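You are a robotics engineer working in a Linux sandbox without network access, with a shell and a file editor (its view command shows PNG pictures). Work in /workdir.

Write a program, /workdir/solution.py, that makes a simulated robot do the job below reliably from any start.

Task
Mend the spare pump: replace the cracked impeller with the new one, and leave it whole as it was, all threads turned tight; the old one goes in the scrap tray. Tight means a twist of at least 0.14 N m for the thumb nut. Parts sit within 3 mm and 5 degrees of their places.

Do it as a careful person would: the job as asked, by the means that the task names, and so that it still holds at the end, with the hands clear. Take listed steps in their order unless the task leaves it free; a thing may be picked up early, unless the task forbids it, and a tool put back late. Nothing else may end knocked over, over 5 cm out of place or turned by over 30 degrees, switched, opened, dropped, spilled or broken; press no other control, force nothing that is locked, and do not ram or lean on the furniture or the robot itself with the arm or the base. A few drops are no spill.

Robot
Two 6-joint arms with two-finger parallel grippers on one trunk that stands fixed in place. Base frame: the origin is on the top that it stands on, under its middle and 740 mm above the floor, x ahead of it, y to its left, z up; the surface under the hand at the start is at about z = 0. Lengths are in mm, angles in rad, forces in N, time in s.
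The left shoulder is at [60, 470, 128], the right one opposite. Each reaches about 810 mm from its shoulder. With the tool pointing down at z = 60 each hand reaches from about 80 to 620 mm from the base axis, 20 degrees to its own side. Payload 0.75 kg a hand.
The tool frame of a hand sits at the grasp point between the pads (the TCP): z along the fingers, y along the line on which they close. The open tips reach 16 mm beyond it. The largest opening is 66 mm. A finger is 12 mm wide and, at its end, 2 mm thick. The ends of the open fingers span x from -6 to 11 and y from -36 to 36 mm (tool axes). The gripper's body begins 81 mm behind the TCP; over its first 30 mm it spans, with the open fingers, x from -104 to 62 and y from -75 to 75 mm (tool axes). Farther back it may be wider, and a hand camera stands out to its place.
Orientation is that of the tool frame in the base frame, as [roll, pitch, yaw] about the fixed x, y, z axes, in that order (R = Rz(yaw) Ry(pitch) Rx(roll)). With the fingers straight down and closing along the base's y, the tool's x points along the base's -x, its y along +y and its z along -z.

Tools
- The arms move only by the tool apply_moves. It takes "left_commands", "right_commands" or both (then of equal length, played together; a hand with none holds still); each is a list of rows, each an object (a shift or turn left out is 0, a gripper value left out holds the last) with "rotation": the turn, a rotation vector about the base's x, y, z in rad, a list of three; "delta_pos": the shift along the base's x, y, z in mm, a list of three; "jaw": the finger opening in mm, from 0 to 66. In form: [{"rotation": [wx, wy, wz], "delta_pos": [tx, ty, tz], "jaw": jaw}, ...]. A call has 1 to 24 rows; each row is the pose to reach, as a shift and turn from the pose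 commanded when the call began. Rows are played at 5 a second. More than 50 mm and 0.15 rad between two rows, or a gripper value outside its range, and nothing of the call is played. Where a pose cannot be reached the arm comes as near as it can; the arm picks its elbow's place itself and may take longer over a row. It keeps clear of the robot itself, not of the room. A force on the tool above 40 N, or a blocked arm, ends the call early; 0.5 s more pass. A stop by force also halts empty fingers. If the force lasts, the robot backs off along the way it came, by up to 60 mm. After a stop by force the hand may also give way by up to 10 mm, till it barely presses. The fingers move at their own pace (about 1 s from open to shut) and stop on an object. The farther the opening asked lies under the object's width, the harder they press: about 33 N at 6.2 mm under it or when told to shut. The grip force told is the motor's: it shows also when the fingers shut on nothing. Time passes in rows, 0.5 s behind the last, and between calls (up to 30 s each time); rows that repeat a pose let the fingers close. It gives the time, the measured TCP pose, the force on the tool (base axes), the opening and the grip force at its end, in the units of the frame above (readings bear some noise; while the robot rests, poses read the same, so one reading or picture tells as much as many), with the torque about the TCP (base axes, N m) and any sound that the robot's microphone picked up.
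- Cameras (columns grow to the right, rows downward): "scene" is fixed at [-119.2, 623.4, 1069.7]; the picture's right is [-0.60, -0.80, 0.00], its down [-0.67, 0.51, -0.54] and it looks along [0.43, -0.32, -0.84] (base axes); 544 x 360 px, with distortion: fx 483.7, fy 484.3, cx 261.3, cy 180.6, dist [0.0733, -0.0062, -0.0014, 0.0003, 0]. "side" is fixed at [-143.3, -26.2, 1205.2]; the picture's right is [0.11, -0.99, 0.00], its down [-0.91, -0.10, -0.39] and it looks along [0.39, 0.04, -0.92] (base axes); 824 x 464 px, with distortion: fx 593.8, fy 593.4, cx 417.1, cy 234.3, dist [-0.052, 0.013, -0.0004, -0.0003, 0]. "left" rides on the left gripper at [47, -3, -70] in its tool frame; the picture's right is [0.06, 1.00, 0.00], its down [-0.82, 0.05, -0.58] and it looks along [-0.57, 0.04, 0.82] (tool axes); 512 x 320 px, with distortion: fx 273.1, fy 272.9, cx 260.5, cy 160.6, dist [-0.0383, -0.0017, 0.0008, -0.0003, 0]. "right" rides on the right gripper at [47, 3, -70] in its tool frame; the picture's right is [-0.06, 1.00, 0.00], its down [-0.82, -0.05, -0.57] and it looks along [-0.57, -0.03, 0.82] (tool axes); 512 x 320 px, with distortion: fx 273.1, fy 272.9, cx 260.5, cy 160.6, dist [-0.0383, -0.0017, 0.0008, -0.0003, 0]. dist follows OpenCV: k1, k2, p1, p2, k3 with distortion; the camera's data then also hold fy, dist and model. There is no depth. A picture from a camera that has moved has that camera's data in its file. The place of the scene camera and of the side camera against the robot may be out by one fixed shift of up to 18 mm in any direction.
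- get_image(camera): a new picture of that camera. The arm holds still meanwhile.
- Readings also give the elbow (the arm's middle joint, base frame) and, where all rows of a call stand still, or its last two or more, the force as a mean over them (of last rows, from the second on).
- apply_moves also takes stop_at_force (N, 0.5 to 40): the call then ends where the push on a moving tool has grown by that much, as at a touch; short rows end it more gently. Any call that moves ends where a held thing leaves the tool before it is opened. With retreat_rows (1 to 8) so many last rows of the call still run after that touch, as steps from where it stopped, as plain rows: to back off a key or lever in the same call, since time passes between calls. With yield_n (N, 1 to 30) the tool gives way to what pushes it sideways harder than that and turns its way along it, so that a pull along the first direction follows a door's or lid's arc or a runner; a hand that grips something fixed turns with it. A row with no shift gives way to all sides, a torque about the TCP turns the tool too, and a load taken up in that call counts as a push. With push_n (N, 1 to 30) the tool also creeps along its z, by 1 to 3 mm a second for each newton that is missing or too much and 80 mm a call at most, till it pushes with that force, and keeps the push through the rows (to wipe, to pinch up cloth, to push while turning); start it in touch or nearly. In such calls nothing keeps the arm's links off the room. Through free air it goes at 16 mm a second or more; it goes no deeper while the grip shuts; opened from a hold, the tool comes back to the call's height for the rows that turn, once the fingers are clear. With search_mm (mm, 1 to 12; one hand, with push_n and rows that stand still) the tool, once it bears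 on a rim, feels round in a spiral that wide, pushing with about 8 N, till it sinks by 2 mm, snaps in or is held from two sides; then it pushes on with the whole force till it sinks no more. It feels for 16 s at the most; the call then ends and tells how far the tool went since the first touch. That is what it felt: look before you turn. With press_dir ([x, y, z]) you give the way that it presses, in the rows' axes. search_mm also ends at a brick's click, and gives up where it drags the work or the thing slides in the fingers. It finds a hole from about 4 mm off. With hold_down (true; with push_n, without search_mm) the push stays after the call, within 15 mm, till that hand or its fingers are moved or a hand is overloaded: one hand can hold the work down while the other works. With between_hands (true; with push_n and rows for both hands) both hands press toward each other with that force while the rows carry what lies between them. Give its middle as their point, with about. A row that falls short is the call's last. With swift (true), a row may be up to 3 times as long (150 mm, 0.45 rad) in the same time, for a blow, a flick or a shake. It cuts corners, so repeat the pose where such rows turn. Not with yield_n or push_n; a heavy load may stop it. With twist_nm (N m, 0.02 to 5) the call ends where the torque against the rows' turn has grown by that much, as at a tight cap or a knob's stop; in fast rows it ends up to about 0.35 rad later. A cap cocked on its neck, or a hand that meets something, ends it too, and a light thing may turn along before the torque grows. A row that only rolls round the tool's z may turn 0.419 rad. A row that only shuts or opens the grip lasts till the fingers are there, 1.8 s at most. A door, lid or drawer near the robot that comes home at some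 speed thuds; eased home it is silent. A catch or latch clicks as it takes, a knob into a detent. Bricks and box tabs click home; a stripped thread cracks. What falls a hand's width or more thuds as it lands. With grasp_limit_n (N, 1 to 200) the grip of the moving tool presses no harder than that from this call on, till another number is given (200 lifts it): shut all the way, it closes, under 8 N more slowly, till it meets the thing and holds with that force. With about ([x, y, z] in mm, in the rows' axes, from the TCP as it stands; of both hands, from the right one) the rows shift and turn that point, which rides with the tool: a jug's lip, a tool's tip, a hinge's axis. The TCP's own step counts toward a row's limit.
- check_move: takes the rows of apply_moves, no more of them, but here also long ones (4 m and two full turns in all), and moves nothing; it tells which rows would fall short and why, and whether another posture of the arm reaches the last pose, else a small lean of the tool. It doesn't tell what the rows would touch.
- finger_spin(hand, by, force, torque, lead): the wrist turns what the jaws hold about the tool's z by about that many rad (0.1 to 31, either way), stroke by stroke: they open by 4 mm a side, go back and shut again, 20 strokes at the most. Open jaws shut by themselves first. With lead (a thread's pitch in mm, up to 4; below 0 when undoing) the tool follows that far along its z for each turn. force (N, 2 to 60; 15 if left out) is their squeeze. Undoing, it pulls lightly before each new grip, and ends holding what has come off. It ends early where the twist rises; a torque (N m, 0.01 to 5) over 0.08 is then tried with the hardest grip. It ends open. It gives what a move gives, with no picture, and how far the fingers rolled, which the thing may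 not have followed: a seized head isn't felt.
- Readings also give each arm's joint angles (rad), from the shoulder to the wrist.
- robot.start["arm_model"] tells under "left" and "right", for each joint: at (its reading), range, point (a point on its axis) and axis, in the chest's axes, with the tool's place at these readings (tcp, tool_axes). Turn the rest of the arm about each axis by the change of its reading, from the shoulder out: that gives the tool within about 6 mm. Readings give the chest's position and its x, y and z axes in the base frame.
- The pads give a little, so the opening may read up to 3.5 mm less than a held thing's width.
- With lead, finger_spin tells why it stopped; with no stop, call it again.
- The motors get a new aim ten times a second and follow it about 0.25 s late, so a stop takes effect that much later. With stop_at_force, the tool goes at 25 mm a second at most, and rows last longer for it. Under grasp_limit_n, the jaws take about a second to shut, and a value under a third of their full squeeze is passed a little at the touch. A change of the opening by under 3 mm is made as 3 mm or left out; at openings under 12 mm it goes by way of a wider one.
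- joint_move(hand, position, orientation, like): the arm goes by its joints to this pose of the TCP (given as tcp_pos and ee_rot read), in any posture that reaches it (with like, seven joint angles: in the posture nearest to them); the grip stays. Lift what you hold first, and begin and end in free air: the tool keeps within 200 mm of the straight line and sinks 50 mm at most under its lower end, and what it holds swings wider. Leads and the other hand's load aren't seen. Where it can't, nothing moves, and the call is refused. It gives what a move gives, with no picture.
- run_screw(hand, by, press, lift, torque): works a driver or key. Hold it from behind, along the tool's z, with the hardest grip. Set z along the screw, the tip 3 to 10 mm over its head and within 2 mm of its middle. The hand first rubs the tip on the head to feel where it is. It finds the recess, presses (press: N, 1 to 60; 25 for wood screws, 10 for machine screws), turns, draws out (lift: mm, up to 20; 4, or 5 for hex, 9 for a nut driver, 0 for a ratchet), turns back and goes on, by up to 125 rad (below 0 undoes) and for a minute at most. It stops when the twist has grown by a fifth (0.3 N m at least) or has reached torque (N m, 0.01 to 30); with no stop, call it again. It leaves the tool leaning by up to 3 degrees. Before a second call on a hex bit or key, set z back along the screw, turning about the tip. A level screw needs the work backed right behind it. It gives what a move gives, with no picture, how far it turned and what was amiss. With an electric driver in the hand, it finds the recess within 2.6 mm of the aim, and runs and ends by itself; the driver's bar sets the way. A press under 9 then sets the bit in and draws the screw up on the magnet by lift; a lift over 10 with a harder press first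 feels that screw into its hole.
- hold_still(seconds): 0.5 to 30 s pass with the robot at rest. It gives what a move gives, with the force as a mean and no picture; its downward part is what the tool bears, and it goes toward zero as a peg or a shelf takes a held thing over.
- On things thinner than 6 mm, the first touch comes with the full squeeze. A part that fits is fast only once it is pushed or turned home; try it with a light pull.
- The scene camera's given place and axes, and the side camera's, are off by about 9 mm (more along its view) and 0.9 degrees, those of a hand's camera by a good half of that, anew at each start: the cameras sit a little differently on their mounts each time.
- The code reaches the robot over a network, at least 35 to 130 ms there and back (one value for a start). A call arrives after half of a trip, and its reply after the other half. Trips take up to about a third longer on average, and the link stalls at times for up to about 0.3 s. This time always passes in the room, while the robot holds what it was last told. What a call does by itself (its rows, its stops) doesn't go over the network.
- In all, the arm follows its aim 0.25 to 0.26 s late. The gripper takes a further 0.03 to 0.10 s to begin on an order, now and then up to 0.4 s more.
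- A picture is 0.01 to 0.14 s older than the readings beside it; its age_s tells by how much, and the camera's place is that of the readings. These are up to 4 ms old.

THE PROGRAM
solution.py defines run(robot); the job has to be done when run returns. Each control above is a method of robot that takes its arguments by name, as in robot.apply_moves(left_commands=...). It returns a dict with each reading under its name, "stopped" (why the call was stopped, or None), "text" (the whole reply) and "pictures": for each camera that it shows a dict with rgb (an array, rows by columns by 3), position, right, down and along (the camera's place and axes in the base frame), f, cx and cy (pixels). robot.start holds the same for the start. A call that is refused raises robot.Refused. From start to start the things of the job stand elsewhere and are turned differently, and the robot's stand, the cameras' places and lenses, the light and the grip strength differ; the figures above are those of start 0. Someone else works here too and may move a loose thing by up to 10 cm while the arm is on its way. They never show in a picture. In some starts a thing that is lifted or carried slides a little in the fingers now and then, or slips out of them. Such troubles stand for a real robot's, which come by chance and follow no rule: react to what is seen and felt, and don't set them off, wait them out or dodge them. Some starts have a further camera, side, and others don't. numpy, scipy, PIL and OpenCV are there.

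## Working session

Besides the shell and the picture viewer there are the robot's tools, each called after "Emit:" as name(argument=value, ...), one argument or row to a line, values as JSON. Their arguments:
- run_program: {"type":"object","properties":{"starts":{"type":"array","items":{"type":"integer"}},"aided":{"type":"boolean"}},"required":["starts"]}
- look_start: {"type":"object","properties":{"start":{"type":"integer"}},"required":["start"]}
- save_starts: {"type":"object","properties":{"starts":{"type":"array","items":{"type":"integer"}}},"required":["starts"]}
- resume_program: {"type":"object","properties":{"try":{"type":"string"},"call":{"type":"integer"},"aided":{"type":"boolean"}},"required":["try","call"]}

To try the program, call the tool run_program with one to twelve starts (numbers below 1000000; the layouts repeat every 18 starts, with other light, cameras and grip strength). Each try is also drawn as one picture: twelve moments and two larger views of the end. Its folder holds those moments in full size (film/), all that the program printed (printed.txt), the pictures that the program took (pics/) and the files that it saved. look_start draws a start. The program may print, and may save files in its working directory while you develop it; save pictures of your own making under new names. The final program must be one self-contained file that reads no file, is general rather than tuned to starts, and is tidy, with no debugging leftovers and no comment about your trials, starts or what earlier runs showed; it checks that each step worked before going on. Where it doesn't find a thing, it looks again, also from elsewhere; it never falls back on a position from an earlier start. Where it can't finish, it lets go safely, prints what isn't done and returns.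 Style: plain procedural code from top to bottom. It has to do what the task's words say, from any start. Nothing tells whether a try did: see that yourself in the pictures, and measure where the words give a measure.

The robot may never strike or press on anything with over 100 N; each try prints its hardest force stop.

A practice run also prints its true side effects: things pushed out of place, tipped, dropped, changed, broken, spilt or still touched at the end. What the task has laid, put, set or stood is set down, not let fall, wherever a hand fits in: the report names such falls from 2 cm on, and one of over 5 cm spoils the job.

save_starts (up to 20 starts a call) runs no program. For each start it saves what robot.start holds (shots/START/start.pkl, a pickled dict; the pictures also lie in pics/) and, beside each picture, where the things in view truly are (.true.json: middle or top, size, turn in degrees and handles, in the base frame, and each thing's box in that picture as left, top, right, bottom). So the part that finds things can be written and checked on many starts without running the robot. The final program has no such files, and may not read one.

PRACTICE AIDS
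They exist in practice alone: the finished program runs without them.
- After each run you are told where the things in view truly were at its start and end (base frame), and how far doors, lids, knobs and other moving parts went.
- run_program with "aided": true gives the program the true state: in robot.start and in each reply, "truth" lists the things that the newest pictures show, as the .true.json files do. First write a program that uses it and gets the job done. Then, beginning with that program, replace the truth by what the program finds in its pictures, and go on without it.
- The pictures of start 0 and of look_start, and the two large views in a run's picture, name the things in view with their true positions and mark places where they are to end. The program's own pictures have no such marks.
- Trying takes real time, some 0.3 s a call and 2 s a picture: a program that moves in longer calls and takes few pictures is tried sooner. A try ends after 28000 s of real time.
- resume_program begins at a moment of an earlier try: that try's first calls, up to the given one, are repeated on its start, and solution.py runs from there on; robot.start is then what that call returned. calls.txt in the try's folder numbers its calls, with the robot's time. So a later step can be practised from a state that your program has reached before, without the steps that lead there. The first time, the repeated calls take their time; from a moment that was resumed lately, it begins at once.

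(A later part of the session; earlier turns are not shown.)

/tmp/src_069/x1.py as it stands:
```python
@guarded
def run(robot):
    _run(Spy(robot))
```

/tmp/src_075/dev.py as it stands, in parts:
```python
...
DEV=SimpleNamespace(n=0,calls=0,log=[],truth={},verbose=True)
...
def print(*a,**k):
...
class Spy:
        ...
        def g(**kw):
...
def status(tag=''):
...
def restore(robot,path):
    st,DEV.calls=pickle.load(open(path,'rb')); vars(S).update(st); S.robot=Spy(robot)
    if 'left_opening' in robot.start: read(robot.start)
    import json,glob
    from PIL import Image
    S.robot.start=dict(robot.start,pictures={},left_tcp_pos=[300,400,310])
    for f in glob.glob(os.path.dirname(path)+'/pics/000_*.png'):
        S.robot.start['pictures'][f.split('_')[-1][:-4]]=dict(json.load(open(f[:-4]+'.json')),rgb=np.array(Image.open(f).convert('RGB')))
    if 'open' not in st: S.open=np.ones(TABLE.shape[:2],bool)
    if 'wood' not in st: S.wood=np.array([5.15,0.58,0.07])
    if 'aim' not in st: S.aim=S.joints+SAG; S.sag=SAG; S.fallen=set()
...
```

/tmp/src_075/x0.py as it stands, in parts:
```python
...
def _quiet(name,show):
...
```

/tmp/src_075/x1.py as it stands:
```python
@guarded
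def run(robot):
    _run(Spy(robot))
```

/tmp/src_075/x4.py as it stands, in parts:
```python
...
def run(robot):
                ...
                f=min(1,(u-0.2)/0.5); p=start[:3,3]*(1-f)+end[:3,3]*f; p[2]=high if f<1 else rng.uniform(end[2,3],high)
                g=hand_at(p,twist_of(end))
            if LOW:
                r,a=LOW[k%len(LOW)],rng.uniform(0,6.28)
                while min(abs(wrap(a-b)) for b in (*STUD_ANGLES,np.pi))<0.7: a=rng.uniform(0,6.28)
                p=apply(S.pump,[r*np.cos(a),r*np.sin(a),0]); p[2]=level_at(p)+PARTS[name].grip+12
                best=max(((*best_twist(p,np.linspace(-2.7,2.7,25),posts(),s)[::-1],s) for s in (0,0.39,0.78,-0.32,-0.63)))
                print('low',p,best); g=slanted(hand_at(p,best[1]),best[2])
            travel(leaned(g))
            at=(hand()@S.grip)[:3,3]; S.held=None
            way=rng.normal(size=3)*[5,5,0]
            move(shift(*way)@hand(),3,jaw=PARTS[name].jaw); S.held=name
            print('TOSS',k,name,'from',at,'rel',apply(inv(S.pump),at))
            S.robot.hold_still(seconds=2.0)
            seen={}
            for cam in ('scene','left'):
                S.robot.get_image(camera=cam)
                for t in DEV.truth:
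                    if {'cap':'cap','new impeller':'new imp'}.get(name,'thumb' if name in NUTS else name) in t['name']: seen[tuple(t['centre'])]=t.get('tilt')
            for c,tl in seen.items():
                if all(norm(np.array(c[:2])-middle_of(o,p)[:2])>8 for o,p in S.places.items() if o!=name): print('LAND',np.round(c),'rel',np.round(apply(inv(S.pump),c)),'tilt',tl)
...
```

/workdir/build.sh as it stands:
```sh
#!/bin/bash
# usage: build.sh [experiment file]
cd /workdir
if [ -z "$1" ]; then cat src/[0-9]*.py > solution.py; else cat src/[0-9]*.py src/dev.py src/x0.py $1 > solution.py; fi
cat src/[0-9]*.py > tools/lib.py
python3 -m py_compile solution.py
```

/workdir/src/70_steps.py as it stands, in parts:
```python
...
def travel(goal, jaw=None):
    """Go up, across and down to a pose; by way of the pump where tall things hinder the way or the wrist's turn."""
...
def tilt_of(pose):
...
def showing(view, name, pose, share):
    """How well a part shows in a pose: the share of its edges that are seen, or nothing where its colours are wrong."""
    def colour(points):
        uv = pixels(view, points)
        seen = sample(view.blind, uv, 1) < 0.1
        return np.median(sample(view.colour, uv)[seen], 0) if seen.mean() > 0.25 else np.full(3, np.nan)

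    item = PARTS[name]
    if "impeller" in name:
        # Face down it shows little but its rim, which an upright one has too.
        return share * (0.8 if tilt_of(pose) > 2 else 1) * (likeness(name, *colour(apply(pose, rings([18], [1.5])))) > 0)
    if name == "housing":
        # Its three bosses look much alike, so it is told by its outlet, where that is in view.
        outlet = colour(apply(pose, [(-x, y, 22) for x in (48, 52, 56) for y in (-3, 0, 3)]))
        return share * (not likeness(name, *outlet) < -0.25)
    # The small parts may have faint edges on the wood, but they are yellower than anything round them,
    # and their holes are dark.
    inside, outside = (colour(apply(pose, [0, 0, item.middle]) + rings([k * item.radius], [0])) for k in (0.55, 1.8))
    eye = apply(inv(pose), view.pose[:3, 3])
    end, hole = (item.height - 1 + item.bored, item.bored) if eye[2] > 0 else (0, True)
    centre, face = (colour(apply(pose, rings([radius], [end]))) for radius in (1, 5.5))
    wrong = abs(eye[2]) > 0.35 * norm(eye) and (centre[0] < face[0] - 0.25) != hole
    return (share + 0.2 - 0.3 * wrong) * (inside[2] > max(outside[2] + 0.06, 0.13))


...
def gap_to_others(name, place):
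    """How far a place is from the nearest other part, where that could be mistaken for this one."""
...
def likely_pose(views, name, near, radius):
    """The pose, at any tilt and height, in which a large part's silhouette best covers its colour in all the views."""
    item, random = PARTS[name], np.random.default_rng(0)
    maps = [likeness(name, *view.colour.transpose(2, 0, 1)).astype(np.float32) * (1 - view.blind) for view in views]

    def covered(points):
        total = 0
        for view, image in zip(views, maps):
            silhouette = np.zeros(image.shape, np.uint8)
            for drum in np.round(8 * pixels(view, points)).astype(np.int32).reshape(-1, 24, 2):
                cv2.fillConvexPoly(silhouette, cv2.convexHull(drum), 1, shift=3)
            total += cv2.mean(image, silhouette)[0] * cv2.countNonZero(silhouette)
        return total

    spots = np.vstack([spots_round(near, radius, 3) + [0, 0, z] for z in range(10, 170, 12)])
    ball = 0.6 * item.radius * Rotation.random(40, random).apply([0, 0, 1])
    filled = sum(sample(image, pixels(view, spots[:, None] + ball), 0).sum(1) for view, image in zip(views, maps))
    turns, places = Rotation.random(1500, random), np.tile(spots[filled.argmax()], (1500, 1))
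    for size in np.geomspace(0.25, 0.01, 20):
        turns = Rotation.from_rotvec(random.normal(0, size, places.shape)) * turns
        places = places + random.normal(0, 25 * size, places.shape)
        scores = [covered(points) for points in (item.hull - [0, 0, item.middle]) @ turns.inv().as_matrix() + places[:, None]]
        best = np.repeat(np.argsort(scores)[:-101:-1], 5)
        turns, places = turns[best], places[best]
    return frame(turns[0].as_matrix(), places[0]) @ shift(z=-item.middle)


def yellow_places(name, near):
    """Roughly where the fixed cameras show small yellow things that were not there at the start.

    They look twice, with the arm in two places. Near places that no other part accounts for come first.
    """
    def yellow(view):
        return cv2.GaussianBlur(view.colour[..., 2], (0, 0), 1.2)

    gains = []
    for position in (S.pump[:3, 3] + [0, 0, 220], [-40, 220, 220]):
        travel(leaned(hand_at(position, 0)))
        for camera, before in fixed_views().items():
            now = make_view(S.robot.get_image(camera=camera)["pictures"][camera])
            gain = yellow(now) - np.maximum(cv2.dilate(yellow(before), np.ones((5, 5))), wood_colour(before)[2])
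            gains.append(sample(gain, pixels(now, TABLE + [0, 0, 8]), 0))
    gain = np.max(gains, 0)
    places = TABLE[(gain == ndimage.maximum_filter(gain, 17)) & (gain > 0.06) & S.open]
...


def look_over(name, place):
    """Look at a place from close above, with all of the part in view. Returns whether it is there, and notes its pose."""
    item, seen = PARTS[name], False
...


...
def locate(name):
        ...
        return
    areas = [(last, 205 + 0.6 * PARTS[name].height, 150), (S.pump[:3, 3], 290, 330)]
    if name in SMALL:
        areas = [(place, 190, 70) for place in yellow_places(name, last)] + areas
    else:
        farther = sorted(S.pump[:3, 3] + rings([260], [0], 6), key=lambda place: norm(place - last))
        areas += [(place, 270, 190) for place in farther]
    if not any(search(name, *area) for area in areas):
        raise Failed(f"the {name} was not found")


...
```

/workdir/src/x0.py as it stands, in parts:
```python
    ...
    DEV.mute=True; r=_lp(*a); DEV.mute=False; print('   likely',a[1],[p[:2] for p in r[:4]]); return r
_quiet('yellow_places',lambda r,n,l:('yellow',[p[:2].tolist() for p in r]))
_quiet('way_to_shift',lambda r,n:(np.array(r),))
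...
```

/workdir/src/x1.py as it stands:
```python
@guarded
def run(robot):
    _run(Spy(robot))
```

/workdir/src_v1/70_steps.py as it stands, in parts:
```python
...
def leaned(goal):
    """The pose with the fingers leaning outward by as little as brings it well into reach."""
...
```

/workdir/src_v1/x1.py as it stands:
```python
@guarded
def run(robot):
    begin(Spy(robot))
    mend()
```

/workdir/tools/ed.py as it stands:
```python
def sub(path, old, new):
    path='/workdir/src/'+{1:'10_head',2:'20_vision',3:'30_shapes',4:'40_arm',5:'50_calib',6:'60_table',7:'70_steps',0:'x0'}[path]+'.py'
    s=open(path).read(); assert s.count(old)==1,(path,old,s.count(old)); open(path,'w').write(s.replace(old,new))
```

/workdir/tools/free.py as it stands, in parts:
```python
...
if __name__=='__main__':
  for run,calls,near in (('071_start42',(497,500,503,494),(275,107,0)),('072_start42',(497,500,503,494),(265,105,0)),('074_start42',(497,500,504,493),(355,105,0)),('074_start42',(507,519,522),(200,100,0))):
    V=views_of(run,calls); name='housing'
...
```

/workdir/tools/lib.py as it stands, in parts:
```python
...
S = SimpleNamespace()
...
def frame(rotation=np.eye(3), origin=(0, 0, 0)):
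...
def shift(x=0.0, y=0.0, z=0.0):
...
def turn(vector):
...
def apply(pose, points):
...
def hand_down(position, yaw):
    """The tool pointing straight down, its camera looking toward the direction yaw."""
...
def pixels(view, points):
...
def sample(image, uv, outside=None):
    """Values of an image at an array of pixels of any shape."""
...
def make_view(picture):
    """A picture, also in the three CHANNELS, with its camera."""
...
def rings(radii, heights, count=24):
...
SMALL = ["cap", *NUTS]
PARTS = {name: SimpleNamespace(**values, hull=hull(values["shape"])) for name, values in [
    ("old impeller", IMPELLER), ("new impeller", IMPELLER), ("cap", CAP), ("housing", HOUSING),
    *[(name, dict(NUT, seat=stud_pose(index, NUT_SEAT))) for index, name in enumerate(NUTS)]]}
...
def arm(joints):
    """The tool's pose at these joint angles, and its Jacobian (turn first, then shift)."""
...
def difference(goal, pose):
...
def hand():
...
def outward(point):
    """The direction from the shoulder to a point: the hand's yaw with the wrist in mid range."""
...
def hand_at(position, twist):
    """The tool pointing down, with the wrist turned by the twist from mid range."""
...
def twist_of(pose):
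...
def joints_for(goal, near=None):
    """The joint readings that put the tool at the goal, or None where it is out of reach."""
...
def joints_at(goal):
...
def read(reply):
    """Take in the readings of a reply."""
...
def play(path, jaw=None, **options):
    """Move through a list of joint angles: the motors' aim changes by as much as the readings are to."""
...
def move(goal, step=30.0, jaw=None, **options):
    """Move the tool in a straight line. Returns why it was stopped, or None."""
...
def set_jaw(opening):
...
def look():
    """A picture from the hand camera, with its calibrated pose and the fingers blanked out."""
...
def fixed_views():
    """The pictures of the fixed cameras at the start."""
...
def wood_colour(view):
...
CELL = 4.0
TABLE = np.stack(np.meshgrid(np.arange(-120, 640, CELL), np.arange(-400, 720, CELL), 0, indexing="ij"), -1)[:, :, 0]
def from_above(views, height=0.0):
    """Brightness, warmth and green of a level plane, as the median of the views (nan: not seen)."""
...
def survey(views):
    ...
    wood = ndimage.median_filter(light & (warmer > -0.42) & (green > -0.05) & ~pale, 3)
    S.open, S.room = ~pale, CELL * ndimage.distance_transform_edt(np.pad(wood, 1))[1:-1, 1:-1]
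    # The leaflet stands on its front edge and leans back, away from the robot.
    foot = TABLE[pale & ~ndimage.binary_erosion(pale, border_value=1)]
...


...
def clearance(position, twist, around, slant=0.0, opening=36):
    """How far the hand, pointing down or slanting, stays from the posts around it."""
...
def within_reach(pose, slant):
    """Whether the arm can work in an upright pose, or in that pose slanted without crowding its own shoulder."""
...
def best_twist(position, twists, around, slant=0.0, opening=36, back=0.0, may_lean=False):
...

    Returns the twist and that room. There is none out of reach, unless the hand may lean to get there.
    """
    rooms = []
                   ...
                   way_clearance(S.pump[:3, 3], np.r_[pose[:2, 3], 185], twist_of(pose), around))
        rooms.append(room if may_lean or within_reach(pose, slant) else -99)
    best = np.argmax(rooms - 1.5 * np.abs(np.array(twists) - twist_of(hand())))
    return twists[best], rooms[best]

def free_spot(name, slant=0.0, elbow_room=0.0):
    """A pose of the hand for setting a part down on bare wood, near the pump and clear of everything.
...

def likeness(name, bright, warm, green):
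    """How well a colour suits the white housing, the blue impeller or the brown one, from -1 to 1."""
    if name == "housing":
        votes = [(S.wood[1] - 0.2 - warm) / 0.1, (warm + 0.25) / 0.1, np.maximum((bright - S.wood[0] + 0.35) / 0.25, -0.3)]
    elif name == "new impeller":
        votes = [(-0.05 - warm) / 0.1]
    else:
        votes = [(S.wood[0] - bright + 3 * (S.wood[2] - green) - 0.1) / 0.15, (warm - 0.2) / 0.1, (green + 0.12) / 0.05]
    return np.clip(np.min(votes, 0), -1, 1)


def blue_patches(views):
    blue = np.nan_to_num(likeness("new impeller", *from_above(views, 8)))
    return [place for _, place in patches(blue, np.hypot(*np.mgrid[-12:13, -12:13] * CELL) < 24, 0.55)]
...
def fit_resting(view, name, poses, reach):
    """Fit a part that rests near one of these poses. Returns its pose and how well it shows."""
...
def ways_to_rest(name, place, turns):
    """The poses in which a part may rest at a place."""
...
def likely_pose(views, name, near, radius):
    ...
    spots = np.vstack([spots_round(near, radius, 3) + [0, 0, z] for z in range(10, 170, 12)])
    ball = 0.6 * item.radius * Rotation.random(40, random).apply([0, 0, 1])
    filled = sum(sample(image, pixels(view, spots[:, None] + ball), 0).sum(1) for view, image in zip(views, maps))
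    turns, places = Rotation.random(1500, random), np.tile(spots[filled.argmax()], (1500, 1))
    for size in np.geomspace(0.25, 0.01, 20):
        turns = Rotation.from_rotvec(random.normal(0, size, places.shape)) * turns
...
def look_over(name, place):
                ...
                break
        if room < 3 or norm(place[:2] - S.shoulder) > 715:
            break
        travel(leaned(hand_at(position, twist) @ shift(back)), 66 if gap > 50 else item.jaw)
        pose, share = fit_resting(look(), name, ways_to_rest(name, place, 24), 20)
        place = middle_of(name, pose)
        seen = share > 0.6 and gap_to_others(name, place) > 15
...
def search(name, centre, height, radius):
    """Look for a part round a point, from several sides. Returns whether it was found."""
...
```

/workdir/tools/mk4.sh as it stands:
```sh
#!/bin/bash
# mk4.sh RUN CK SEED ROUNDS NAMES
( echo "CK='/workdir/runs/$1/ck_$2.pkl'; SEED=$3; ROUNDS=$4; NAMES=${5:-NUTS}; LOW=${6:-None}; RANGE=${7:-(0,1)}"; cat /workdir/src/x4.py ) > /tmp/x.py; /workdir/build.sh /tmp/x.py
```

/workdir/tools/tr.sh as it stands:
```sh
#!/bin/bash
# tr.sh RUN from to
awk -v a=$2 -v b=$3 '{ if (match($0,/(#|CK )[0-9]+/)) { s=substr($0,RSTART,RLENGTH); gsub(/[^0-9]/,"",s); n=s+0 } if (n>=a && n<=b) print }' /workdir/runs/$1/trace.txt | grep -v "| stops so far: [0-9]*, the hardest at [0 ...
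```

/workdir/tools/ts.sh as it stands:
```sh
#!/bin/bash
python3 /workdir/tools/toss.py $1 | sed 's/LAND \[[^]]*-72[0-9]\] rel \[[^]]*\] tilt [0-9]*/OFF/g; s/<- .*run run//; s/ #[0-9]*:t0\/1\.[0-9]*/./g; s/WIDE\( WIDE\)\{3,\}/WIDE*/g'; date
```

View /workdir/view/a.png

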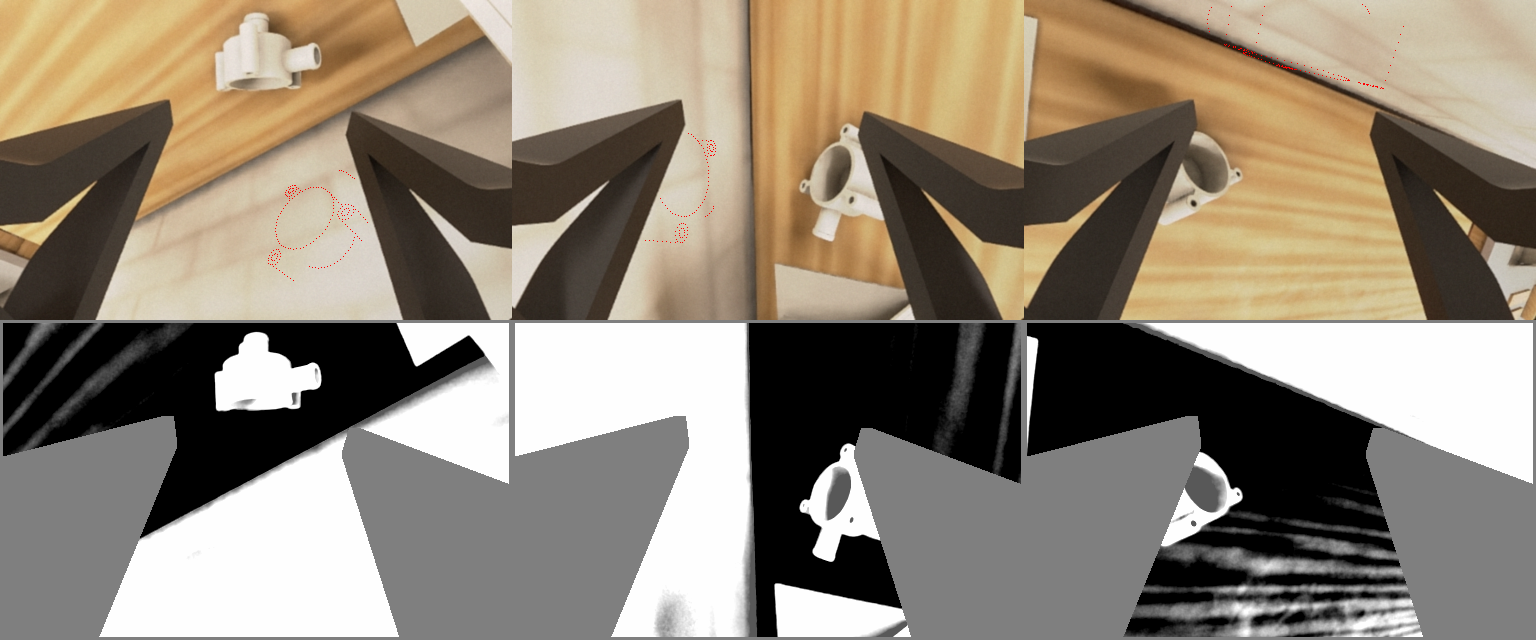

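```bash
cd /workdir/tools && python3 - <<'EOF'
from ed import sub
sub(7,'''    ball = 0.6 * item.radius * Rotation.random(40, random).apply([0, 0, 1])
    filled = sum(sample(image, pixels(view, spots[:, None] + ball), 0).sum(1) for view, image in zip(views, maps))
    turns, places = Rotation.random(1500, random), np.tile(spots[filled.argmax()], (1500, 1))
''','''    inside, outside = (sum(sample(image, pixels(view, spots[:, None] + item.radius * rings([size], heights, 12)), 0).mean(1)
                           for view, image in zip(views, maps)) for size, heights in ((0.5, [-0.3, 0.3]), (1.3, [0])))
    turns, places = Rotation.random(1500, random), np.tile(spots[np.argmax(inside - outside)], (1500, 1))
''')
sub(7,'''        if room < 3 or norm(place[:2] - S.shoulder) > 715:
''','''        if room < 3:
''')
sub(7,'''        pose, share = fit_resting(look(), name, ways_to_rest(name, place, 24), 20)
''','''        poses = ways_to_rest(name, place, 24) + [S.places[name]] * (name not in SMALL)
        pose, share = fit_resting(look(), name, poses, 20)
''')
sub(6,'''        rooms.append(room if may_lean or within_reach(pose, slant) else -99)
''','''        near = norm(pose[:3, 3] - [*S.shoulder, 0]) < 725 if may_lean else within_reach(pose, slant)
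        rooms.append(room if near else -99)
''')
sub(6,'''    Returns the twist and that room. There is none out of reach, unless the hand may lean to get there.
''','''    Returns the twist and that room. There is none out of reach, which is wider if the hand may lean.
''')
EOF
cd .. && ./build.sh src/x1.py && python3 - <<'EOF'
s=open('tools/free.py').read()
s=s.replace("('074_start42',(507,519,522),(200,100,0)))","('074_start42',(507,519,522),(200,100,0)),('078_start42',(552,555,560,548),(506,83,0)),('078_start42',(498,501,505,548),(290,100,0)),('078_start42',(508,523,533),(200,100,0)),('076_start42',(496,499,502,493),(200,100,0)),('076_start42',(678,681,684,675),(200,100,0)))")
open('tools/free.py','w').write(s)
EOF
OMP_NUM_THREADS=1 python3 tools/free.py 2>&1 | grep start
```

```text
071_start42 [270.21  96.58 110.83] 42.0 low 48.2 3.9s [0.76, 0.73, 0.76, 0.6]
072_start42 [271.01 101.89 109.79] 42.0 low 48.5 3.9s [0.72, 0.74, 0.8, 0.62]
074_start42 [345.55 113.4   30.93] 140.0 low -2.8 3.8s [0.72, 0.71, 0.79, 0.65]
074_start42 [346.72 113.06  31.69] 141.0 low -2.2 3.8s [0.64, 0.65, 0.0]
078_start42 [507.55  85.71  31.  ] 130.0 low -0.1 3.6s [0.59, 0.68, 0.73, 0.78]
078_start42 [169.94  62.58  81.04] 115.0 low 44.7 3.6s [0.11, 0.21, 0.0, 0.0]
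078_start42 [163.12 105.54  17.38] 94.0 low -34.5 3.7s [0.86, 0.67, 0.0]
076_start42 [203.94  93.16 128.95] 3.0 low 91.9 3.6s [0.82, 0.89, 0.83, 0.83]
076_start42 [214.2  125.74 123.95] 15.0 low 80.6 3.8s [0.84, 0.78, 0.84, 0.79]
```

```bash
cd /workdir/tools && python3 - <<'EOF'
from ed import sub
sub(7,'''    pose, share = max((fit_resting(view, name, poses, 6) for view in views), key=lambda trial: trial[1])
    if share > 0.55:
        S.places[name] = pose
    return share > 0.55
''','''    fits = sorted((fit_resting(view, name, poses, 6) for view in views), key=lambda trial: -trial[1])
    found = fits[1][1] > 0.52 and apply(pose, PARTS[name].hull)[:, 2].min() > -8
    if found:
        S.places[name] = fits[0][0]
    return found
''')
EOF
cd .. && tools/mk4.sh 060_start42 465 None 8 "['housing']" None "(0.12,0.45)"
```

```text
(no output)
```

Emit:
resume_program(
  try="060_start42",
  call=465,
  aided=true,
)

```text
start 42: the program ran to its end; ended at 981 s after 61 calls; force stops 0; side effects: none; picture: runs/079_start42/film.png
truly, at the start (base frame, mm): new impeller middle [318.0, 285.0, 11.0], turned -131.0 degrees; pump housing middle [195.0, 100.0, 117.0], turned -90.0 degrees; thumb nut middle [248.0, 100.0, 132.0], turned -90.0 degrees; thumb nut middle [180.0, 144.0, 132.0], turned -90.0 degrees; thumb nut middle [180.0, 56.0, 132.0], turned -90.0 degrees; scrap top [185.0, -120.0, 4.0], turned -90.0 degrees; leaflet middle [508.0, 426.0, 133.0], turned -87.0 degrees
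truly, at the end (base frame, mm): new impeller middle [200.0, 100.0, 96.0], turned 179.0 degrees; pump housing middle [601.0, 68.0, 37.0], turned -120.0 degrees; shaft cap middle [200.0, 100.0, 114.0], turned -90.0 degrees; thumb nut middle [201.0, 231.0, 8.0], turned 162.0 degrees; thumb nut middle [68.0, 126.0, 8.0], turned 60.0 degrees; thumb nut middle [129.0, 237.0, 8.0], turned -165.0 degrees; cracked impeller middle [179.0, -100.0, 15.0], turned -90.0 degrees; scrap top [185.0, -120.0, 4.0], turned -90.0 degrees; scrap tray middle [185.0, -120.0, 14.0], turned -90.0 degrees
```

```bash
cd /workdir && tools/ts.sh 079_start42 | cut -c1-600
```

```text
 #469:t0/0.91 #472:t0/0.84 GOT
TOSS 0 housing rel [102 1 165] LAND [601 68 37] rel [397 -39 37] tilt 90 #495:t0/0.09 WIDE WIDE WIDE #505:t112y127/0.11 #505:t112y128/0.26 #505:t112y124/0.34 WIDE #511:t0/0.22 #515:t0/0.49 WIDE WIDE #523 FAILED the arm met something on its way <- search <genexpr> look_over travel go_above go
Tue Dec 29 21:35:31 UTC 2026
```

```bash
cd /workdir && tools/tr.sh 079_start42 511 526 260; grep -n "S.posts +=" src/60_table.py
```

```text
 #511 fit_resting housing share 0.22 [ 150.08 -113.35 -0.02] moved [-3.49 -0.34 0. ] tilt 0 yaw 42.1
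 #512 t894 roll(0.65,) hand [ -61.89 -164.28 173.52] lean [-0.3 0.19] yaw-118.4 F [-1.6, 5.6, -2.1] Tz 0.03 jaw 65.7 lead [2.5 0.5 4.4]
 #515 fit_resting housing share 0.49 [ -7.63 -16.89 -0. ] moved [-10.53 -7.16 0. ] tilt 0 yaw -121.4
 #516 t902 roll(-2.92,) hand [-115.18 25.74 174.55] lean [ 0.81 -0.04] yaw44.1 F [1.0, -1.1, -1.2] Tz 0.03 jaw 65.7 lead [ 0.7 -0.9 1.6]
 likely housing []
 #519 t939 roll(4.53,) hand [-51.77 -65.99 293.8 ] lean [-0.64 -0.06] yaw152.9 F [0.0, 2.1, -0.2] Tz 0.0 jaw 65.7 lead [ 1.3 1. -0.8]
 likely housing [array([-59.19, -17.76]), array([ 273.61, -178.34])]
 #522 t973 roll(-3.47,) hand [ 83.08 -14.98 283.83] lean [0.43 0.08] yaw9.2 F [4.2, -5.3, 3.9] Tz 0.0 jaw 65.7 lead [-0.6 2.9 5.2]
 #523 apply_moves | left hand out of reach, approached as far as the arm can: row 16 (row 16: the arm would meet the robot's body; short by 30.0 mm and 0.07 rad)
 #523 FAILED the arm met something on its way <- search <genexpr> look_over travel go_above go
drop housing the arm met something on its way
CK 523 == let_go 
37:    S.posts += [(0, 0, 46, 110), (0, 0, 18, 600), (*S.shoulder, 105, 40), (*S.shoulder, 65, 200)]
```

View /workdir/runs/079_start42/film.png

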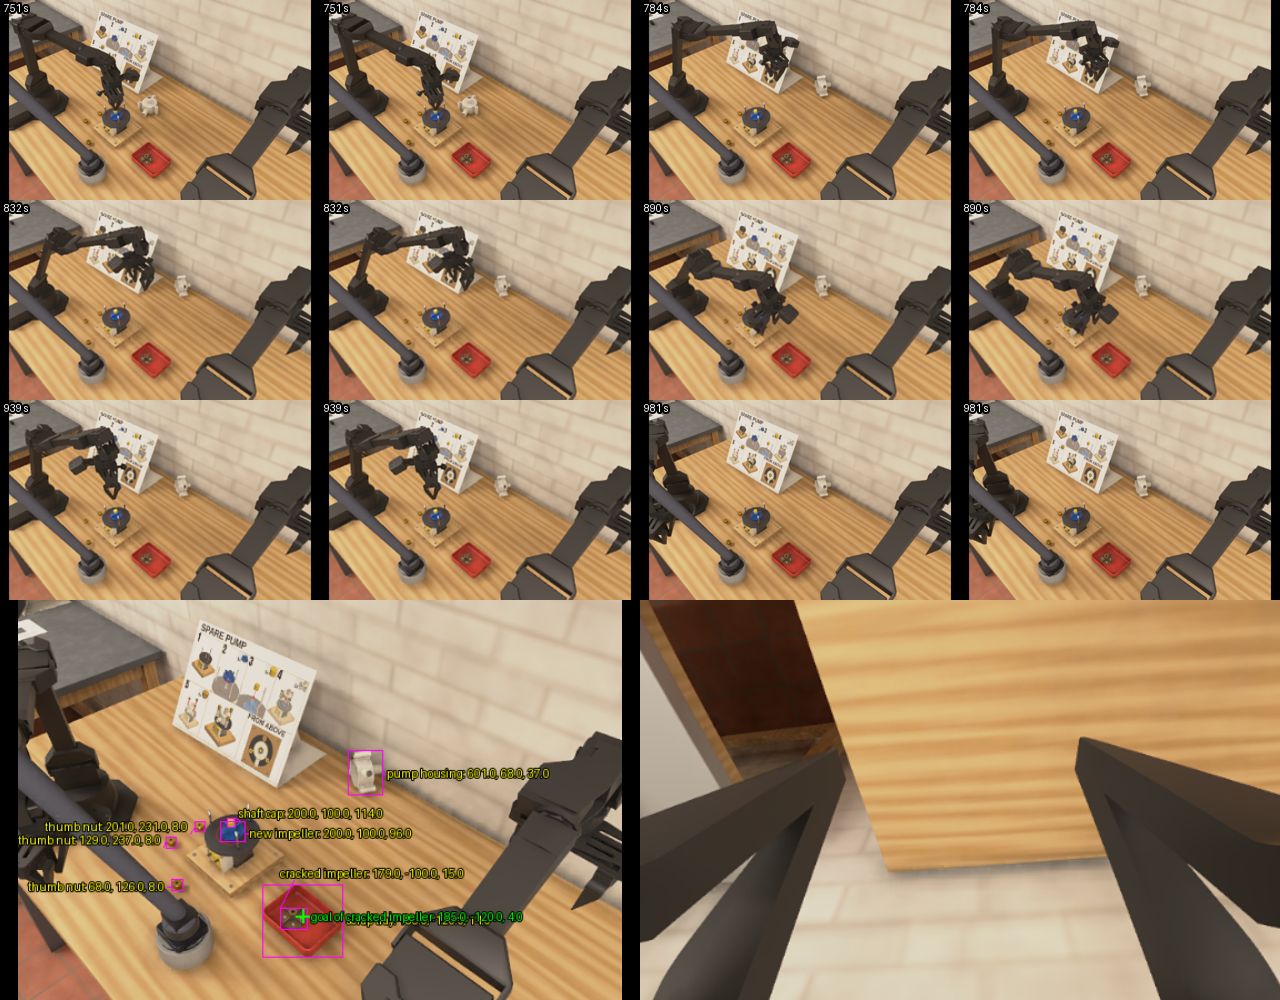

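```bash
cd /workdir/tools && python3 - <<'EOF'
from ed import sub
p='/workdir/src/70_steps.py'; s=open(p).read()
a=s.index('def yellow_places'); b=s.index('def look_over')
s=s[:a]+'''def hinted_places(name, near):
    """Roughly where the fixed cameras show something of a part's colour that was not there at the start.

    They look twice, with the arm in two places. Near places that no other part accounts for come first.
    """
    def coloured(view):
        wood = wood_colour(view)
        strength = (view.colour[..., 2] - wood[2]) / 0.12 if name in SMALL else likeness(name, view.colour, wood)
        return cv2.GaussianBlur(strength, (0, 0), 0.5 + PARTS[name].radius / 16)

    gains = []
    for position in (S.pump[:3, 3] + [0, 0, 235], [-40, 220, 235]):
        travel(leaned(hand_at(position, 0)))
        for camera, before in fixed_views().items():
            now = make_view(S.robot.get_image(camera=camera)["pictures"][camera])
            gain = coloured(now) - np.maximum(cv2.dilate(coloured(before), np.ones((5, 5))), 0)
            gains.append(sample(gain, pixels(now, TABLE + [0, 0, PARTS[name].height / 2]), 0))
    gain = np.max(gains, 0)
    places = TABLE[(gain == ndimage.maximum_filter(gain, 17)) & (gain > 0.5) & S.open]
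    return sorted(places, key=lambda place: norm(place - near) - 8 * min(gap_to_others(name, place), 45))[:6]


'''+s[b:]
open(p,'w').write(s)
sub(7,'''    areas = [(last, 205 + 0.6 * PARTS[name].height, 150), (S.pump[:3, 3], 290, 330)]
    if name in SMALL:
        areas = [(place, 190, 70) for place in yellow_places(name, last)] + areas
    else:
        farther = sorted(S.pump[:3, 3] + rings([260], [0], 6), key=lambda place: norm(place - last))
        areas += [(place, 270, 190) for place in farther]
''','''    item = PARTS[name]
    areas = [(place, 175 + item.height, 60 + item.radius) for place in hinted_places(name, last)]
    areas += [(last, 200 + 0.7 * item.height, 150), (S.pump[:3, 3], 290, 330)]
''')
sub(6,'''def likeness(name, bright, warm, green):
    """How well a colour suits the white housing, the blue impeller or the brown one, from -1 to 1."""
    if name == "housing":
        votes = [(S.wood[1] - 0.2 - warm) / 0.1, (warm + 0.25) / 0.1, np.maximum((bright - S.wood[0] + 0.35) / 0.25, -0.3)]
''','''def likeness(name, colours, wood):
    """How well colours suit the white housing, the blue impeller or the brown one, from -1 to 1."""
    bright, warm, green = np.moveaxis(colours, -1, 0)
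    if name == "housing":
        votes = [(wood[1] - 0.2 - warm) / 0.1, (warm + 0.25) / 0.1, np.maximum((bright - wood[0] + 0.35) / 0.25, -0.3)]
''')
sub(6,'''(S.wood[0] - bright + 3 * (S.wood[2] - green) - 0.1)''','''(wood[0] - bright + 3 * (wood[2] - green) - 0.1)''')
sub(6,'''    return np.clip(np.min(votes, 0), -1, 1)
''','''    return np.clip(np.min(votes, 0), -1, 1).astype(np.float32)
''')
sub(6,'''likeness("new impeller", *from_above(views, 8))''','''likeness("new impeller", np.dstack(from_above(views, 8)), S.wood)''')
sub(7,'''        return share * (0.8 if tilt_of(pose) > 2 else 1) * (likeness(name, *colour(apply(pose, rings([18], [1.5])))) > 0)
''','''        disc = colour(apply(pose, rings([18], [1.5])))
        return share * (0.8 if tilt_of(pose) > 2 else 1) * (likeness(name, disc, S.wood) > 0)
''')
sub(7,'''likeness(name, *outlet)''','''likeness(name, outlet, S.wood)''')
sub(7,'''likeness(name, *view.colour.transpose(2, 0, 1)).astype(np.float32) *''','''likeness(name, view.colour, S.wood) *''')
sub(6,'''    S.open, S.room = ~pale, CELL * ndimage.distance_transform_edt(np.pad(wood, 1))[1:-1, 1:-1]
''','''    behind_trunk = norm(np.maximum(TABLE, 0), axis=2) < 50
    S.open, S.room = ~pale & ~behind_trunk, CELL * ndimage.distance_transform_edt(np.pad(wood, 1))[1:-1, 1:-1]
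''')
sub(6,'''    S.posts += [(0, 0, 46, 110),''','''    S.posts += [(x, y, 0, 600) for x, y, _ in TABLE[-1, ::5]]
    S.posts += [(0, 0, 46, 110),''')
sub(0,'''_quiet('yellow_places',''','''_quiet('hinted_places',''')
EOF
cd .. && sed -i "s/    if 'wood' not in st/    S.open=S.open\&(norm(np.maximum(TABLE,0),axis=2)>=50); S.posts=S.posts+[(x,y,0,600) for x,y,_ in TABLE[-1,::5]]\n    if 'wood' not in st/" src/dev.py && tools/mk4.sh 060_start42 465 None 8 "['housing']" None "(0.12,0.42)"
```

```text
(no output)
```

Emit:
resume_program(
  try="060_start42",
  call=465,
  aided=true,
)

```text
start 42: the program ran to its end; ended at 1399 s after 321 calls; force stops 0; side effects: wp housing was dropped, not set down; picture: runs/080_start42/film.png
truly, at the start (base frame, mm): new impeller middle [318.0, 285.0, 11.0], turned -131.0 degrees; pump housing middle [195.0, 100.0, 117.0], turned -90.0 degrees; thumb nut middle [248.0, 100.0, 132.0], turned -90.0 degrees; thumb nut middle [180.0, 144.0, 132.0], turned -90.0 degrees; thumb nut middle [180.0, 56.0, 132.0], turned -90.0 degrees; scrap top [185.0, -120.0, 4.0], turned -90.0 degrees; leaflet middle [508.0, 426.0, 133.0], turned -87.0 degrees
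truly, at the end (base frame, mm): new impeller middle [200.0, 100.0, 96.0], turned 179.0 degrees; pump housing middle [595.0, 263.0, 37.0], turned -21.0 degrees; shaft cap middle [200.0, 100.0, 114.0], turned -90.0 degrees; thumb nut middle [201.0, 231.0, 8.0], turned 162.0 degrees; thumb nut middle [68.0, 126.0, 8.0], turned 60.0 degrees; thumb nut middle [129.0, 237.0, 8.0], turned -165.0 degrees; cracked impeller middle [179.0, -100.0, 15.0], turned -90.0 degrees; scrap top [185.0, -120.0, 4.0], turned -90.0 degrees; scrap tray middle [185.0, -120.0, 14.0], turned -90.0 degrees
```

```bash
cd /workdir && tools/ts.sh 080_start42 | cut -c1-600
```

```text
 #469:t0/0.90 #472:t0/0.74 GOT
TOSS 0 housing rel [127 0 167] LAND [314 89 41] rel [110 -15 41] tilt 11 #496:t0/0.39 Y[[300,80]] WIDE WIDE WIDE #513:t10/0.86 #513:t10/0.87 #513:t10/0.82 #515:t10/0.78 SHIFT[25.,0.23,-0.32,-0.32,-0.32] #520:t10/0.68 #549:t0/0.93 #552:t0/0.94 GOT
TOSS 1 housing rel [129 2 165] LAND [332 127 34] rel [129 23 34] tilt 0 #574:t0/0.23 Y[[300,108]] WIDE #585:t0/0.89 #587:t0/0.90 #591:t0/0.95 GOT
TOSS 2 housing rel [ 77 17 171] LAND [374 199 34] rel [171 94 34] tilt 0 #610:t0/0.16 Y[[344,180]] WIDE #622:t0/0.90 #624:t0/0.91 #628:t0/0.86 GOT
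TOSS 3 housing rel [175 101 48] LAND [380 206 34] rel [177 101 34] tilt 0 #646:t0/0.88 #648:t0/0.90 #651:t0/0.81 GOT
TOSS 4 housing rel [126 72 171] LAND [310 175 41] rel [107 71 41] tilt 8 #671:t0/0.35 Y[[292,180]] WIDE WIDE WIDE #687:t8/0.87 #687:t8/0.86 #687:t8/0.83 #689:t8/0.90 SHIFT[25.,0.68,-0.06,0.08,0.08] #694:t8/0.78 #726:t0/0.89 #730:t0/0.87 GOT
TOSS 5 housing rel [117 -0 165] LAND [595 263 37] rel [393 156 37] tilt 0 #753:t0/0.11 Y[] WIDE WIDE #771:t0/0.33 WIDE #774:t77y-85/0.18 #774:t77y-85/0.22 #774:t77y-91/0.33 WIDE WIDE WIDE #783:t94y-92/0.86 #783:t94y-92/0.45 #783:t95y-94/0.33 #783 FAILED the housing was not found  find_again locate
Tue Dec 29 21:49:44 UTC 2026
```

```bash
cd /workdir && python3 - <<'EOF'
s=open('src/x4.py').read()
s=s.replace("""            if LOW:
""","""            if LOW=='tumble':
                p=free_spot(name,0,150)[:3,3]; g=hand_at([*p[:2],215],rng.uniform(-2.5,2.5)); travel(g)
                out=outward(p); a=rng.uniform(1.3,1.95); path=[S.joints]
                for u in np.linspace(0,1,16)[1:]:
                    j=joints_for(frame(turn([u*a*np.sin(out),-u*a*np.cos(out),0])@g[:3,:3],[*p[:2],215-u*(95-(a-1.3)*90)]),path[-1])
                    if j is None: break
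                    path.append(j)
                play(path[1:]); status('tilt %.2f'%(a*len(path)/16))
            elif LOW:
""").replace("""            travel(leaned(g))
""","""            if LOW!='tumble': travel(leaned(g))
""").replace("""            move(shift(*way)@hand(),3,jaw=PARTS[name].jaw); S.held=name
""","""            if LOW=='tumble': set_jaw(66); play(path[::-1])
            else: move(shift(*way)@hand(),3,jaw=PARTS[name].jaw)
            S.held=name
""")
open('src/x4.py','w').write(s)
EOF
tools/mk4.sh 060_start42 465 None 7 "['housing']" "'tumble'"
```

```text
(no output)
```

Emit:
resume_program(
  try="060_start42",
  call=465,
  aided=true,
)

```text
start 42: the program ran to its end; ended at 918 s after 100 calls; force stops 0; side effects: none; picture: runs/081_start42/film.png
truly, at the start (base frame, mm): new impeller middle [318.0, 285.0, 11.0], turned -131.0 degrees; pump housing middle [195.0, 100.0, 117.0], turned -90.0 degrees; thumb nut middle [248.0, 100.0, 132.0], turned -90.0 degrees; thumb nut middle [180.0, 144.0, 132.0], turned -90.0 degrees; thumb nut middle [180.0, 56.0, 132.0], turned -90.0 degrees; scrap top [185.0, -120.0, 4.0], turned -90.0 degrees; leaflet middle [508.0, 426.0, 133.0], turned -87.0 degrees
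truly, at the end (base frame, mm): new impeller middle [200.0, 100.0, 96.0], turned 179.0 degrees; pump housing middle [-92.0, 179.0, 31.0], turned 53.0 degrees; shaft cap middle [200.0, 100.0, 114.0], turned -90.0 degrees; thumb nut middle [201.0, 231.0, 8.0], turned 162.0 degrees; thumb nut middle [68.0, 126.0, 8.0], turned 60.0 degrees; thumb nut middle [129.0, 237.0, 8.0], turned -165.0 degrees; cracked impeller middle [179.0, -100.0, 15.0], turned -90.0 degrees; scrap top [185.0, -120.0, 4.0], turned -90.0 degrees; scrap tray middle [185.0, -120.0, 14.0], turned -90.0 degrees
```

```bash
cd /workdir && tools/ts.sh 081_start42 | cut -c1-600
```

```text
 #469:t0/0.91 #472:t0/0.84 GOT
TOSS 0 housing rel [-196 82 111] LAND [-52 229 34] rel [-254 128 34] tilt 0 #499:t0/0.25 Y[[-84,204]] WIDE #511:t0/0.86 #513:t0/0.85 #517:t0/0.82 GOT
TOSS 1 housing rel [-200 78 122 ] LAND [-92 179 31] rel [-295 79 31] tilt 140 #541:t0/0.08 Y[[-120,176]] WIDE WIDE WIDE #557:t140y-49/0.84 #557:t140y-48/0.81 #557:t140y-48/0.78 #560:t140y-48/0.78 SHIFT[25.,1.64,-0.63,0.78,0.78] #562 FAILED the hand met something as it turned  fetch put_right travel
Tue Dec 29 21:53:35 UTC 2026
```

```bash
cd /workdir && tools/tr.sh 081_start42 553 570 260
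```

```text
 #555 t898 roll(4.51,) hand [-388.5 76.91 241.59] lean [0.54 0.46] yaw101.2 F [3.8, 3.9, -2.6] Tz 0.01 jaw 65.9 lead [-0.5 -1.5 2.7]
 likely housing []
 #557 fit_resting housing share 0.84 [-106.68 184.01 59.67] moved [1.77 1.5 0. ] tilt 140 yaw -48.9
 #557 fit_resting housing share 0.81 [-109.32 183.13 59.74] moved [-0.89 0.77 0. ] tilt 140 yaw -48.1
 #557 fit_resting housing share 0.78 [-107.42 180.57 59.71] moved [ 1.05 -1.92 0. ] tilt 140 yaw -48.1
 #560 fit_resting housing share 0.78 [-107.4 180.74 59.62] moved [-0.7 -3.35 0. ] tilt 140 yaw -48.1
CK 560 == put_right housing 
 #560 way_to_shift [25. 1.64 -0.63 0.78 0.78]
 #562 apply_moves | left hand out of reach, approached as far as the arm can: row 8 (row 8: the arm would meet the robot's body; short by 0.0 mm and 0.244 rad)
 #562 t915 roll(-3.93,) out of reach hand [-273.51 29.6 183.47] lean [-0.57 -0.03] yaw-102.8 F [-1.7, -5.6, 0.9] Tz 0.0 jaw 65.9 lead [0. 0. 0.]
 #562 FAILED the hand met something as it turned <- run run fetch put_right travel
drop housing the hand met something as it turned
CK 562 == let_go 
 #563 apply_moves | left hand out of reach, approached as far as the arm can: row 1 (row 1: the arm would meet the robot's body; short by 4.0 mm and 0.017 rad)
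```

```bash
cd /workdir && cat > src/x2.py <<'EOF'
import re
@guarded
def run(robot):
    restore(robot,'/workdir/runs/060_start42/ck_465.pkl')
    DEV.verbose=False; S.correction=frame()
    travel(hand_at([40,200,260],0),30)
    base=arm(S.aim)[0]
    for bearing,z in ((120,185),(90,185),(40,185),(120,260),(90,40)):
        b=np.radians(bearing); line=''
        for rel in range(-180,180,20):
            yaw=b+np.pi+np.radians(rel); ds=list(np.arange(200,60,-7))
            P=[hand_down([d*np.cos(b),d*np.sin(b),z],yaw) for d in ds]
            if abs(twist_of(P[8]))>2.6: continue
            pre=[hand_at([40,200,260],twist_of(P[0])*k) for k in (0.5,1)]
            try:
                rows=[]
                for p in pre+P:
                    d=difference(arm(joints_at(p))[0],base); rows.append({'rotation':d[:3].tolist(),'delta_pos':d[3:].tolist()})
                r=robot.check_move(left_commands=rows)
            except Exception as e: line+=' %d:X'%rel; continue
            m=re.search(r'fall short: rows? (\d+)',r['text'])
            i=int(m.group(1))-3 if m else len(ds)-1
            line+=' %d:%s(%.0f)'%(rel,ds[i] if i>=0 else 'pre',clearance(P[i][:3,3],twist_of(P[i]),np.array(S.posts)))
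        print('bearing',bearing,'z',z,line)
EOF
./build.sh src/x2.py
```

```text
(no output)
```

Emit:
resume_program(
  try="060_start42",
  call=465,
)

```text
start 42: the program ran to its end; ended at 768 s after 74 calls; force stops 0; side effects: none; picture: runs/082_start42/film.png
truly, at the start (base frame, mm): new impeller middle [318.0, 285.0, 11.0], turned -131.0 degrees; pump housing middle [195.0, 100.0, 117.0], turned -90.0 degrees; thumb nut middle [248.0, 100.0, 132.0], turned -90.0 degrees; thumb nut middle [180.0, 144.0, 132.0], turned -90.0 degrees; thumb nut middle [180.0, 56.0, 132.0], turned -90.0 degrees; scrap top [185.0, -120.0, 4.0], turned -90.0 degrees; leaflet middle [508.0, 426.0, 133.0], turned -87.0 degrees
truly, at the end (base frame, mm): new impeller middle [200.0, 100.0, 96.0], turned 179.0 degrees; pump housing middle [389.0, 98.0, 34.0], turned -69.0 degrees; shaft cap middle [200.0, 100.0, 114.0], turned -90.0 degrees; thumb nut middle [201.0, 231.0, 8.0], turned 162.0 degrees; thumb nut middle [68.0, 126.0, 8.0], turned 60.0 degrees; thumb nut middle [129.0, 237.0, 8.0], turned -165.0 degrees; cracked impeller middle [179.0, -100.0, 15.0], turned -90.0 degrees; scrap top [185.0, -120.0, 4.0], turned -90.0 degrees; scrap tray middle [185.0, -120.0, 14.0], turned -90.0 degrees
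```

```bash
cd /workdir && cat runs/082_start42/trace.txt | cut -c1-400
```

```text
   #467 t754 roll(0.87,)  hand [ -0.65   0.4  189.99] lean [ 0.17 -0.49] yaw-68.3 F [-0.4, 1.3, -2.4] Tz 0.02 jaw 27.5 lead [ 2.3 -1.4  1.9]
bearing 120 z 185  -180:67(-14) -160:88(5) -140:102(32) -120:102(12) -100:95(-0) -80:88(-7) -60:123(30) -40:144(51) -20:144(19) 0:74(-42) 20:95(-10) 40:102(24) 60:102(12) 80:95(-0)
bearing 90 z 185  -140:74(7) -120:74(-5) -100:67(-28) -80:67(-28) -60:88(2) -40:109(28) -20:102(-7) 0:67(-42) 20:67(-19) 40:74(6) 60:74(-5) 80:67(-28) 100:67(-28) 120:67(-9)
bearing 40 z 185  -180:67(-14) -160:67(-13) -80:67(-28) -60:67(-8) -40:67(0) -20:67(-19) 0:67(-42) 20:67(-19) 40:67(0) 60:67(-8) 80:67(-28) 100:67(-28) 120:67(-9) 140:67(0) 160:67(-13)
bearing 120 z 260  -180:74(-7) -160:95(12) -140:95(26) -120:102(12) -100:74(-21) -80:102(6) -60:137(44) -40:144(51) -20:67(-19) 0:81(-42) 20:95(-10) 40:95(19) 60:95(6) 80:67(-28)
bearing 90 z 40  -140:67(-21) -120:88(-26) -100:88(-35) -80:88(-35) -60:74(-33) -40:102(8) -20:123(2) 0:123(-3) 20:67(-19) 40:67(-21) 60:88(-26) 80:88(-35) 100:88(-35) 120:74(-33)
```

```bash
cd /workdir/tools && python3 - <<'EOF'
from ed import sub
sub(6,'''    S.posts += [(0, 0, 46, 110), (0, 0, 18, 600), (*S.shoulder, 105, 40), (*S.shoulder, 65, 200)]
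''','''    S.posts += [(0, 0, 46, 110), (0, 0, 18, 600), (-40, 0, 25, 600), (*S.shoulder, 105, 40), (*S.shoulder, 65, 200)]
''')
EOF
cd .. && sed -i 's/S.posts=S.posts+\[(x,y,0,600)/S.posts=S.posts+[(-40,0,25,600)]+[(x,y,0,600)/' src/dev.py && sed -i 's/p=free_spot(name,0,150)\[:3,3\]/p=np.array([350,130,0.])/' src/x4.py && tools/mk4.sh 060_start42 465 None 8 "['housing']" "'tumble'"
```

```text
(no output)
```

Emit:
resume_program(
  try="060_start42",
  call=465,
  aided=true,
)

```text
start 42: the program ran to its end; ended at 1417 s after 351 calls; force stops 1, the hardest at 50 N; side effects: none; picture: runs/083_start42/film.png
truly, at the start (base frame, mm): new impeller middle [318.0, 285.0, 11.0], turned -131.0 degrees; pump housing middle [195.0, 100.0, 117.0], turned -90.0 degrees; thumb nut middle [248.0, 100.0, 132.0], turned -90.0 degrees; thumb nut middle [180.0, 144.0, 132.0], turned -90.0 degrees; thumb nut middle [180.0, 56.0, 132.0], turned -90.0 degrees; scrap top [185.0, -120.0, 4.0], turned -90.0 degrees; leaflet middle [508.0, 426.0, 133.0], turned -87.0 degrees
truly, at the end (base frame, mm): new impeller middle [200.0, 100.0, 96.0], turned 179.0 degrees; pump housing middle [324.0, 242.0, 31.0], turned 155.0 degrees; shaft cap middle [200.0, 100.0, 114.0], turned -90.0 degrees; thumb nut middle [201.0, 231.0, 8.0], turned 162.0 degrees; thumb nut middle [68.0, 126.0, 8.0], turned 60.0 degrees; thumb nut middle [129.0, 237.0, 8.0], turned -165.0 degrees; cracked impeller middle [179.0, -100.0, 15.0], turned -90.0 degrees; scrap top [185.0, -120.0, 4.0], turned -90.0 degrees; leaflet middle [508.0, 427.0, 133.0], turned -87.0 degrees; scrap tray middle [185.0, -120.0, 14.0], turned -90.0 degrees
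```

```bash
cd /workdir && tools/ts.sh 083_start42 | cut -c1-700
```

```text
 #469:t0/0.91 #472:t0/0.84 GOT
TOSS 0 housing rel [175 -14 193] LAND [387 10 34] rel [183 -95 34] tilt 0 #498:t0/0.16 Y[[352,-8]] WIDE #511:t0/0.89 #513:t0/0.94 #517:t0/0.85 GOT
TOSS 1 housing rel [175 -15 136] LAND [316 296 37] rel [114 192 37] tilt 90 #541:t0/0.00 Y[[316,308]] WIDE WIDE WIDE #557:t90y109/0.60 #557:t90y109/0.70 #557:t90y108/0.55 #559:t90y108/0.59 Y[[316,308]] WIDE WIDE WIDE #574:t89y109/0.55 #574:t89y110/0.72 #574:t89y109/0.56 SHIFT[25.,0.97,0.78,-0.63,-0.63] #579:t89y109/0.51 #607:t0/0.89 #612:t0/0.84 GOT
TOSS 2 housing rel [179 -19 164] LAND [435 126 34] rel [232 21 34] tilt 0 #638:t0/0.10 Y[[400,104]] WIDE WIDE WIDE #653:t1/0.86 #653:t1/0.87 #653:t1/0.85 #656:t0/0.87 #661:t0/0.84 GOT
TOSS 3 housing rel [181 -13 168] LAND [348 111 37] rel [145 6 37] tilt 90 #685:t0/0.23 Y[[336,120]] WIDE WIDE WIDE #701:t90y30/0.64 #701:t90y31/0.59 #701:t90y30/0.72 #703:t90y30/0.67 SHIFT[25.,2.75,0.,0.,0.78] #709:t90y30/0.73 #738:t89y-31/0.51 Y[[392,108]] WIDE WIDE WIDE #753:t89y-33/0.68 #753:t89y-32/0.64 #753:t90y-31/0.62 SHIFT[25.,-1.27,-0.63,0.78,0.78] #757:t89y-33/0.57 #788:t0/0.91 #791:t0/0.91 GOT #809 apply_moves | stopped in row 2 (left hand): the force on the tool passed its limit at 50 N (the readings are from a
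TOSS 4 housing rel [177 -13 190] LAND [324 242 31] rel [122 138 31] tilt 140 #814 FAILED a pose is out of the arm's reach <- run find_again back_off climb leaned #816 FAILED a pose is out of the arm's reach <- run let_go back_off climb leaned
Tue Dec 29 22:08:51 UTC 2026
```

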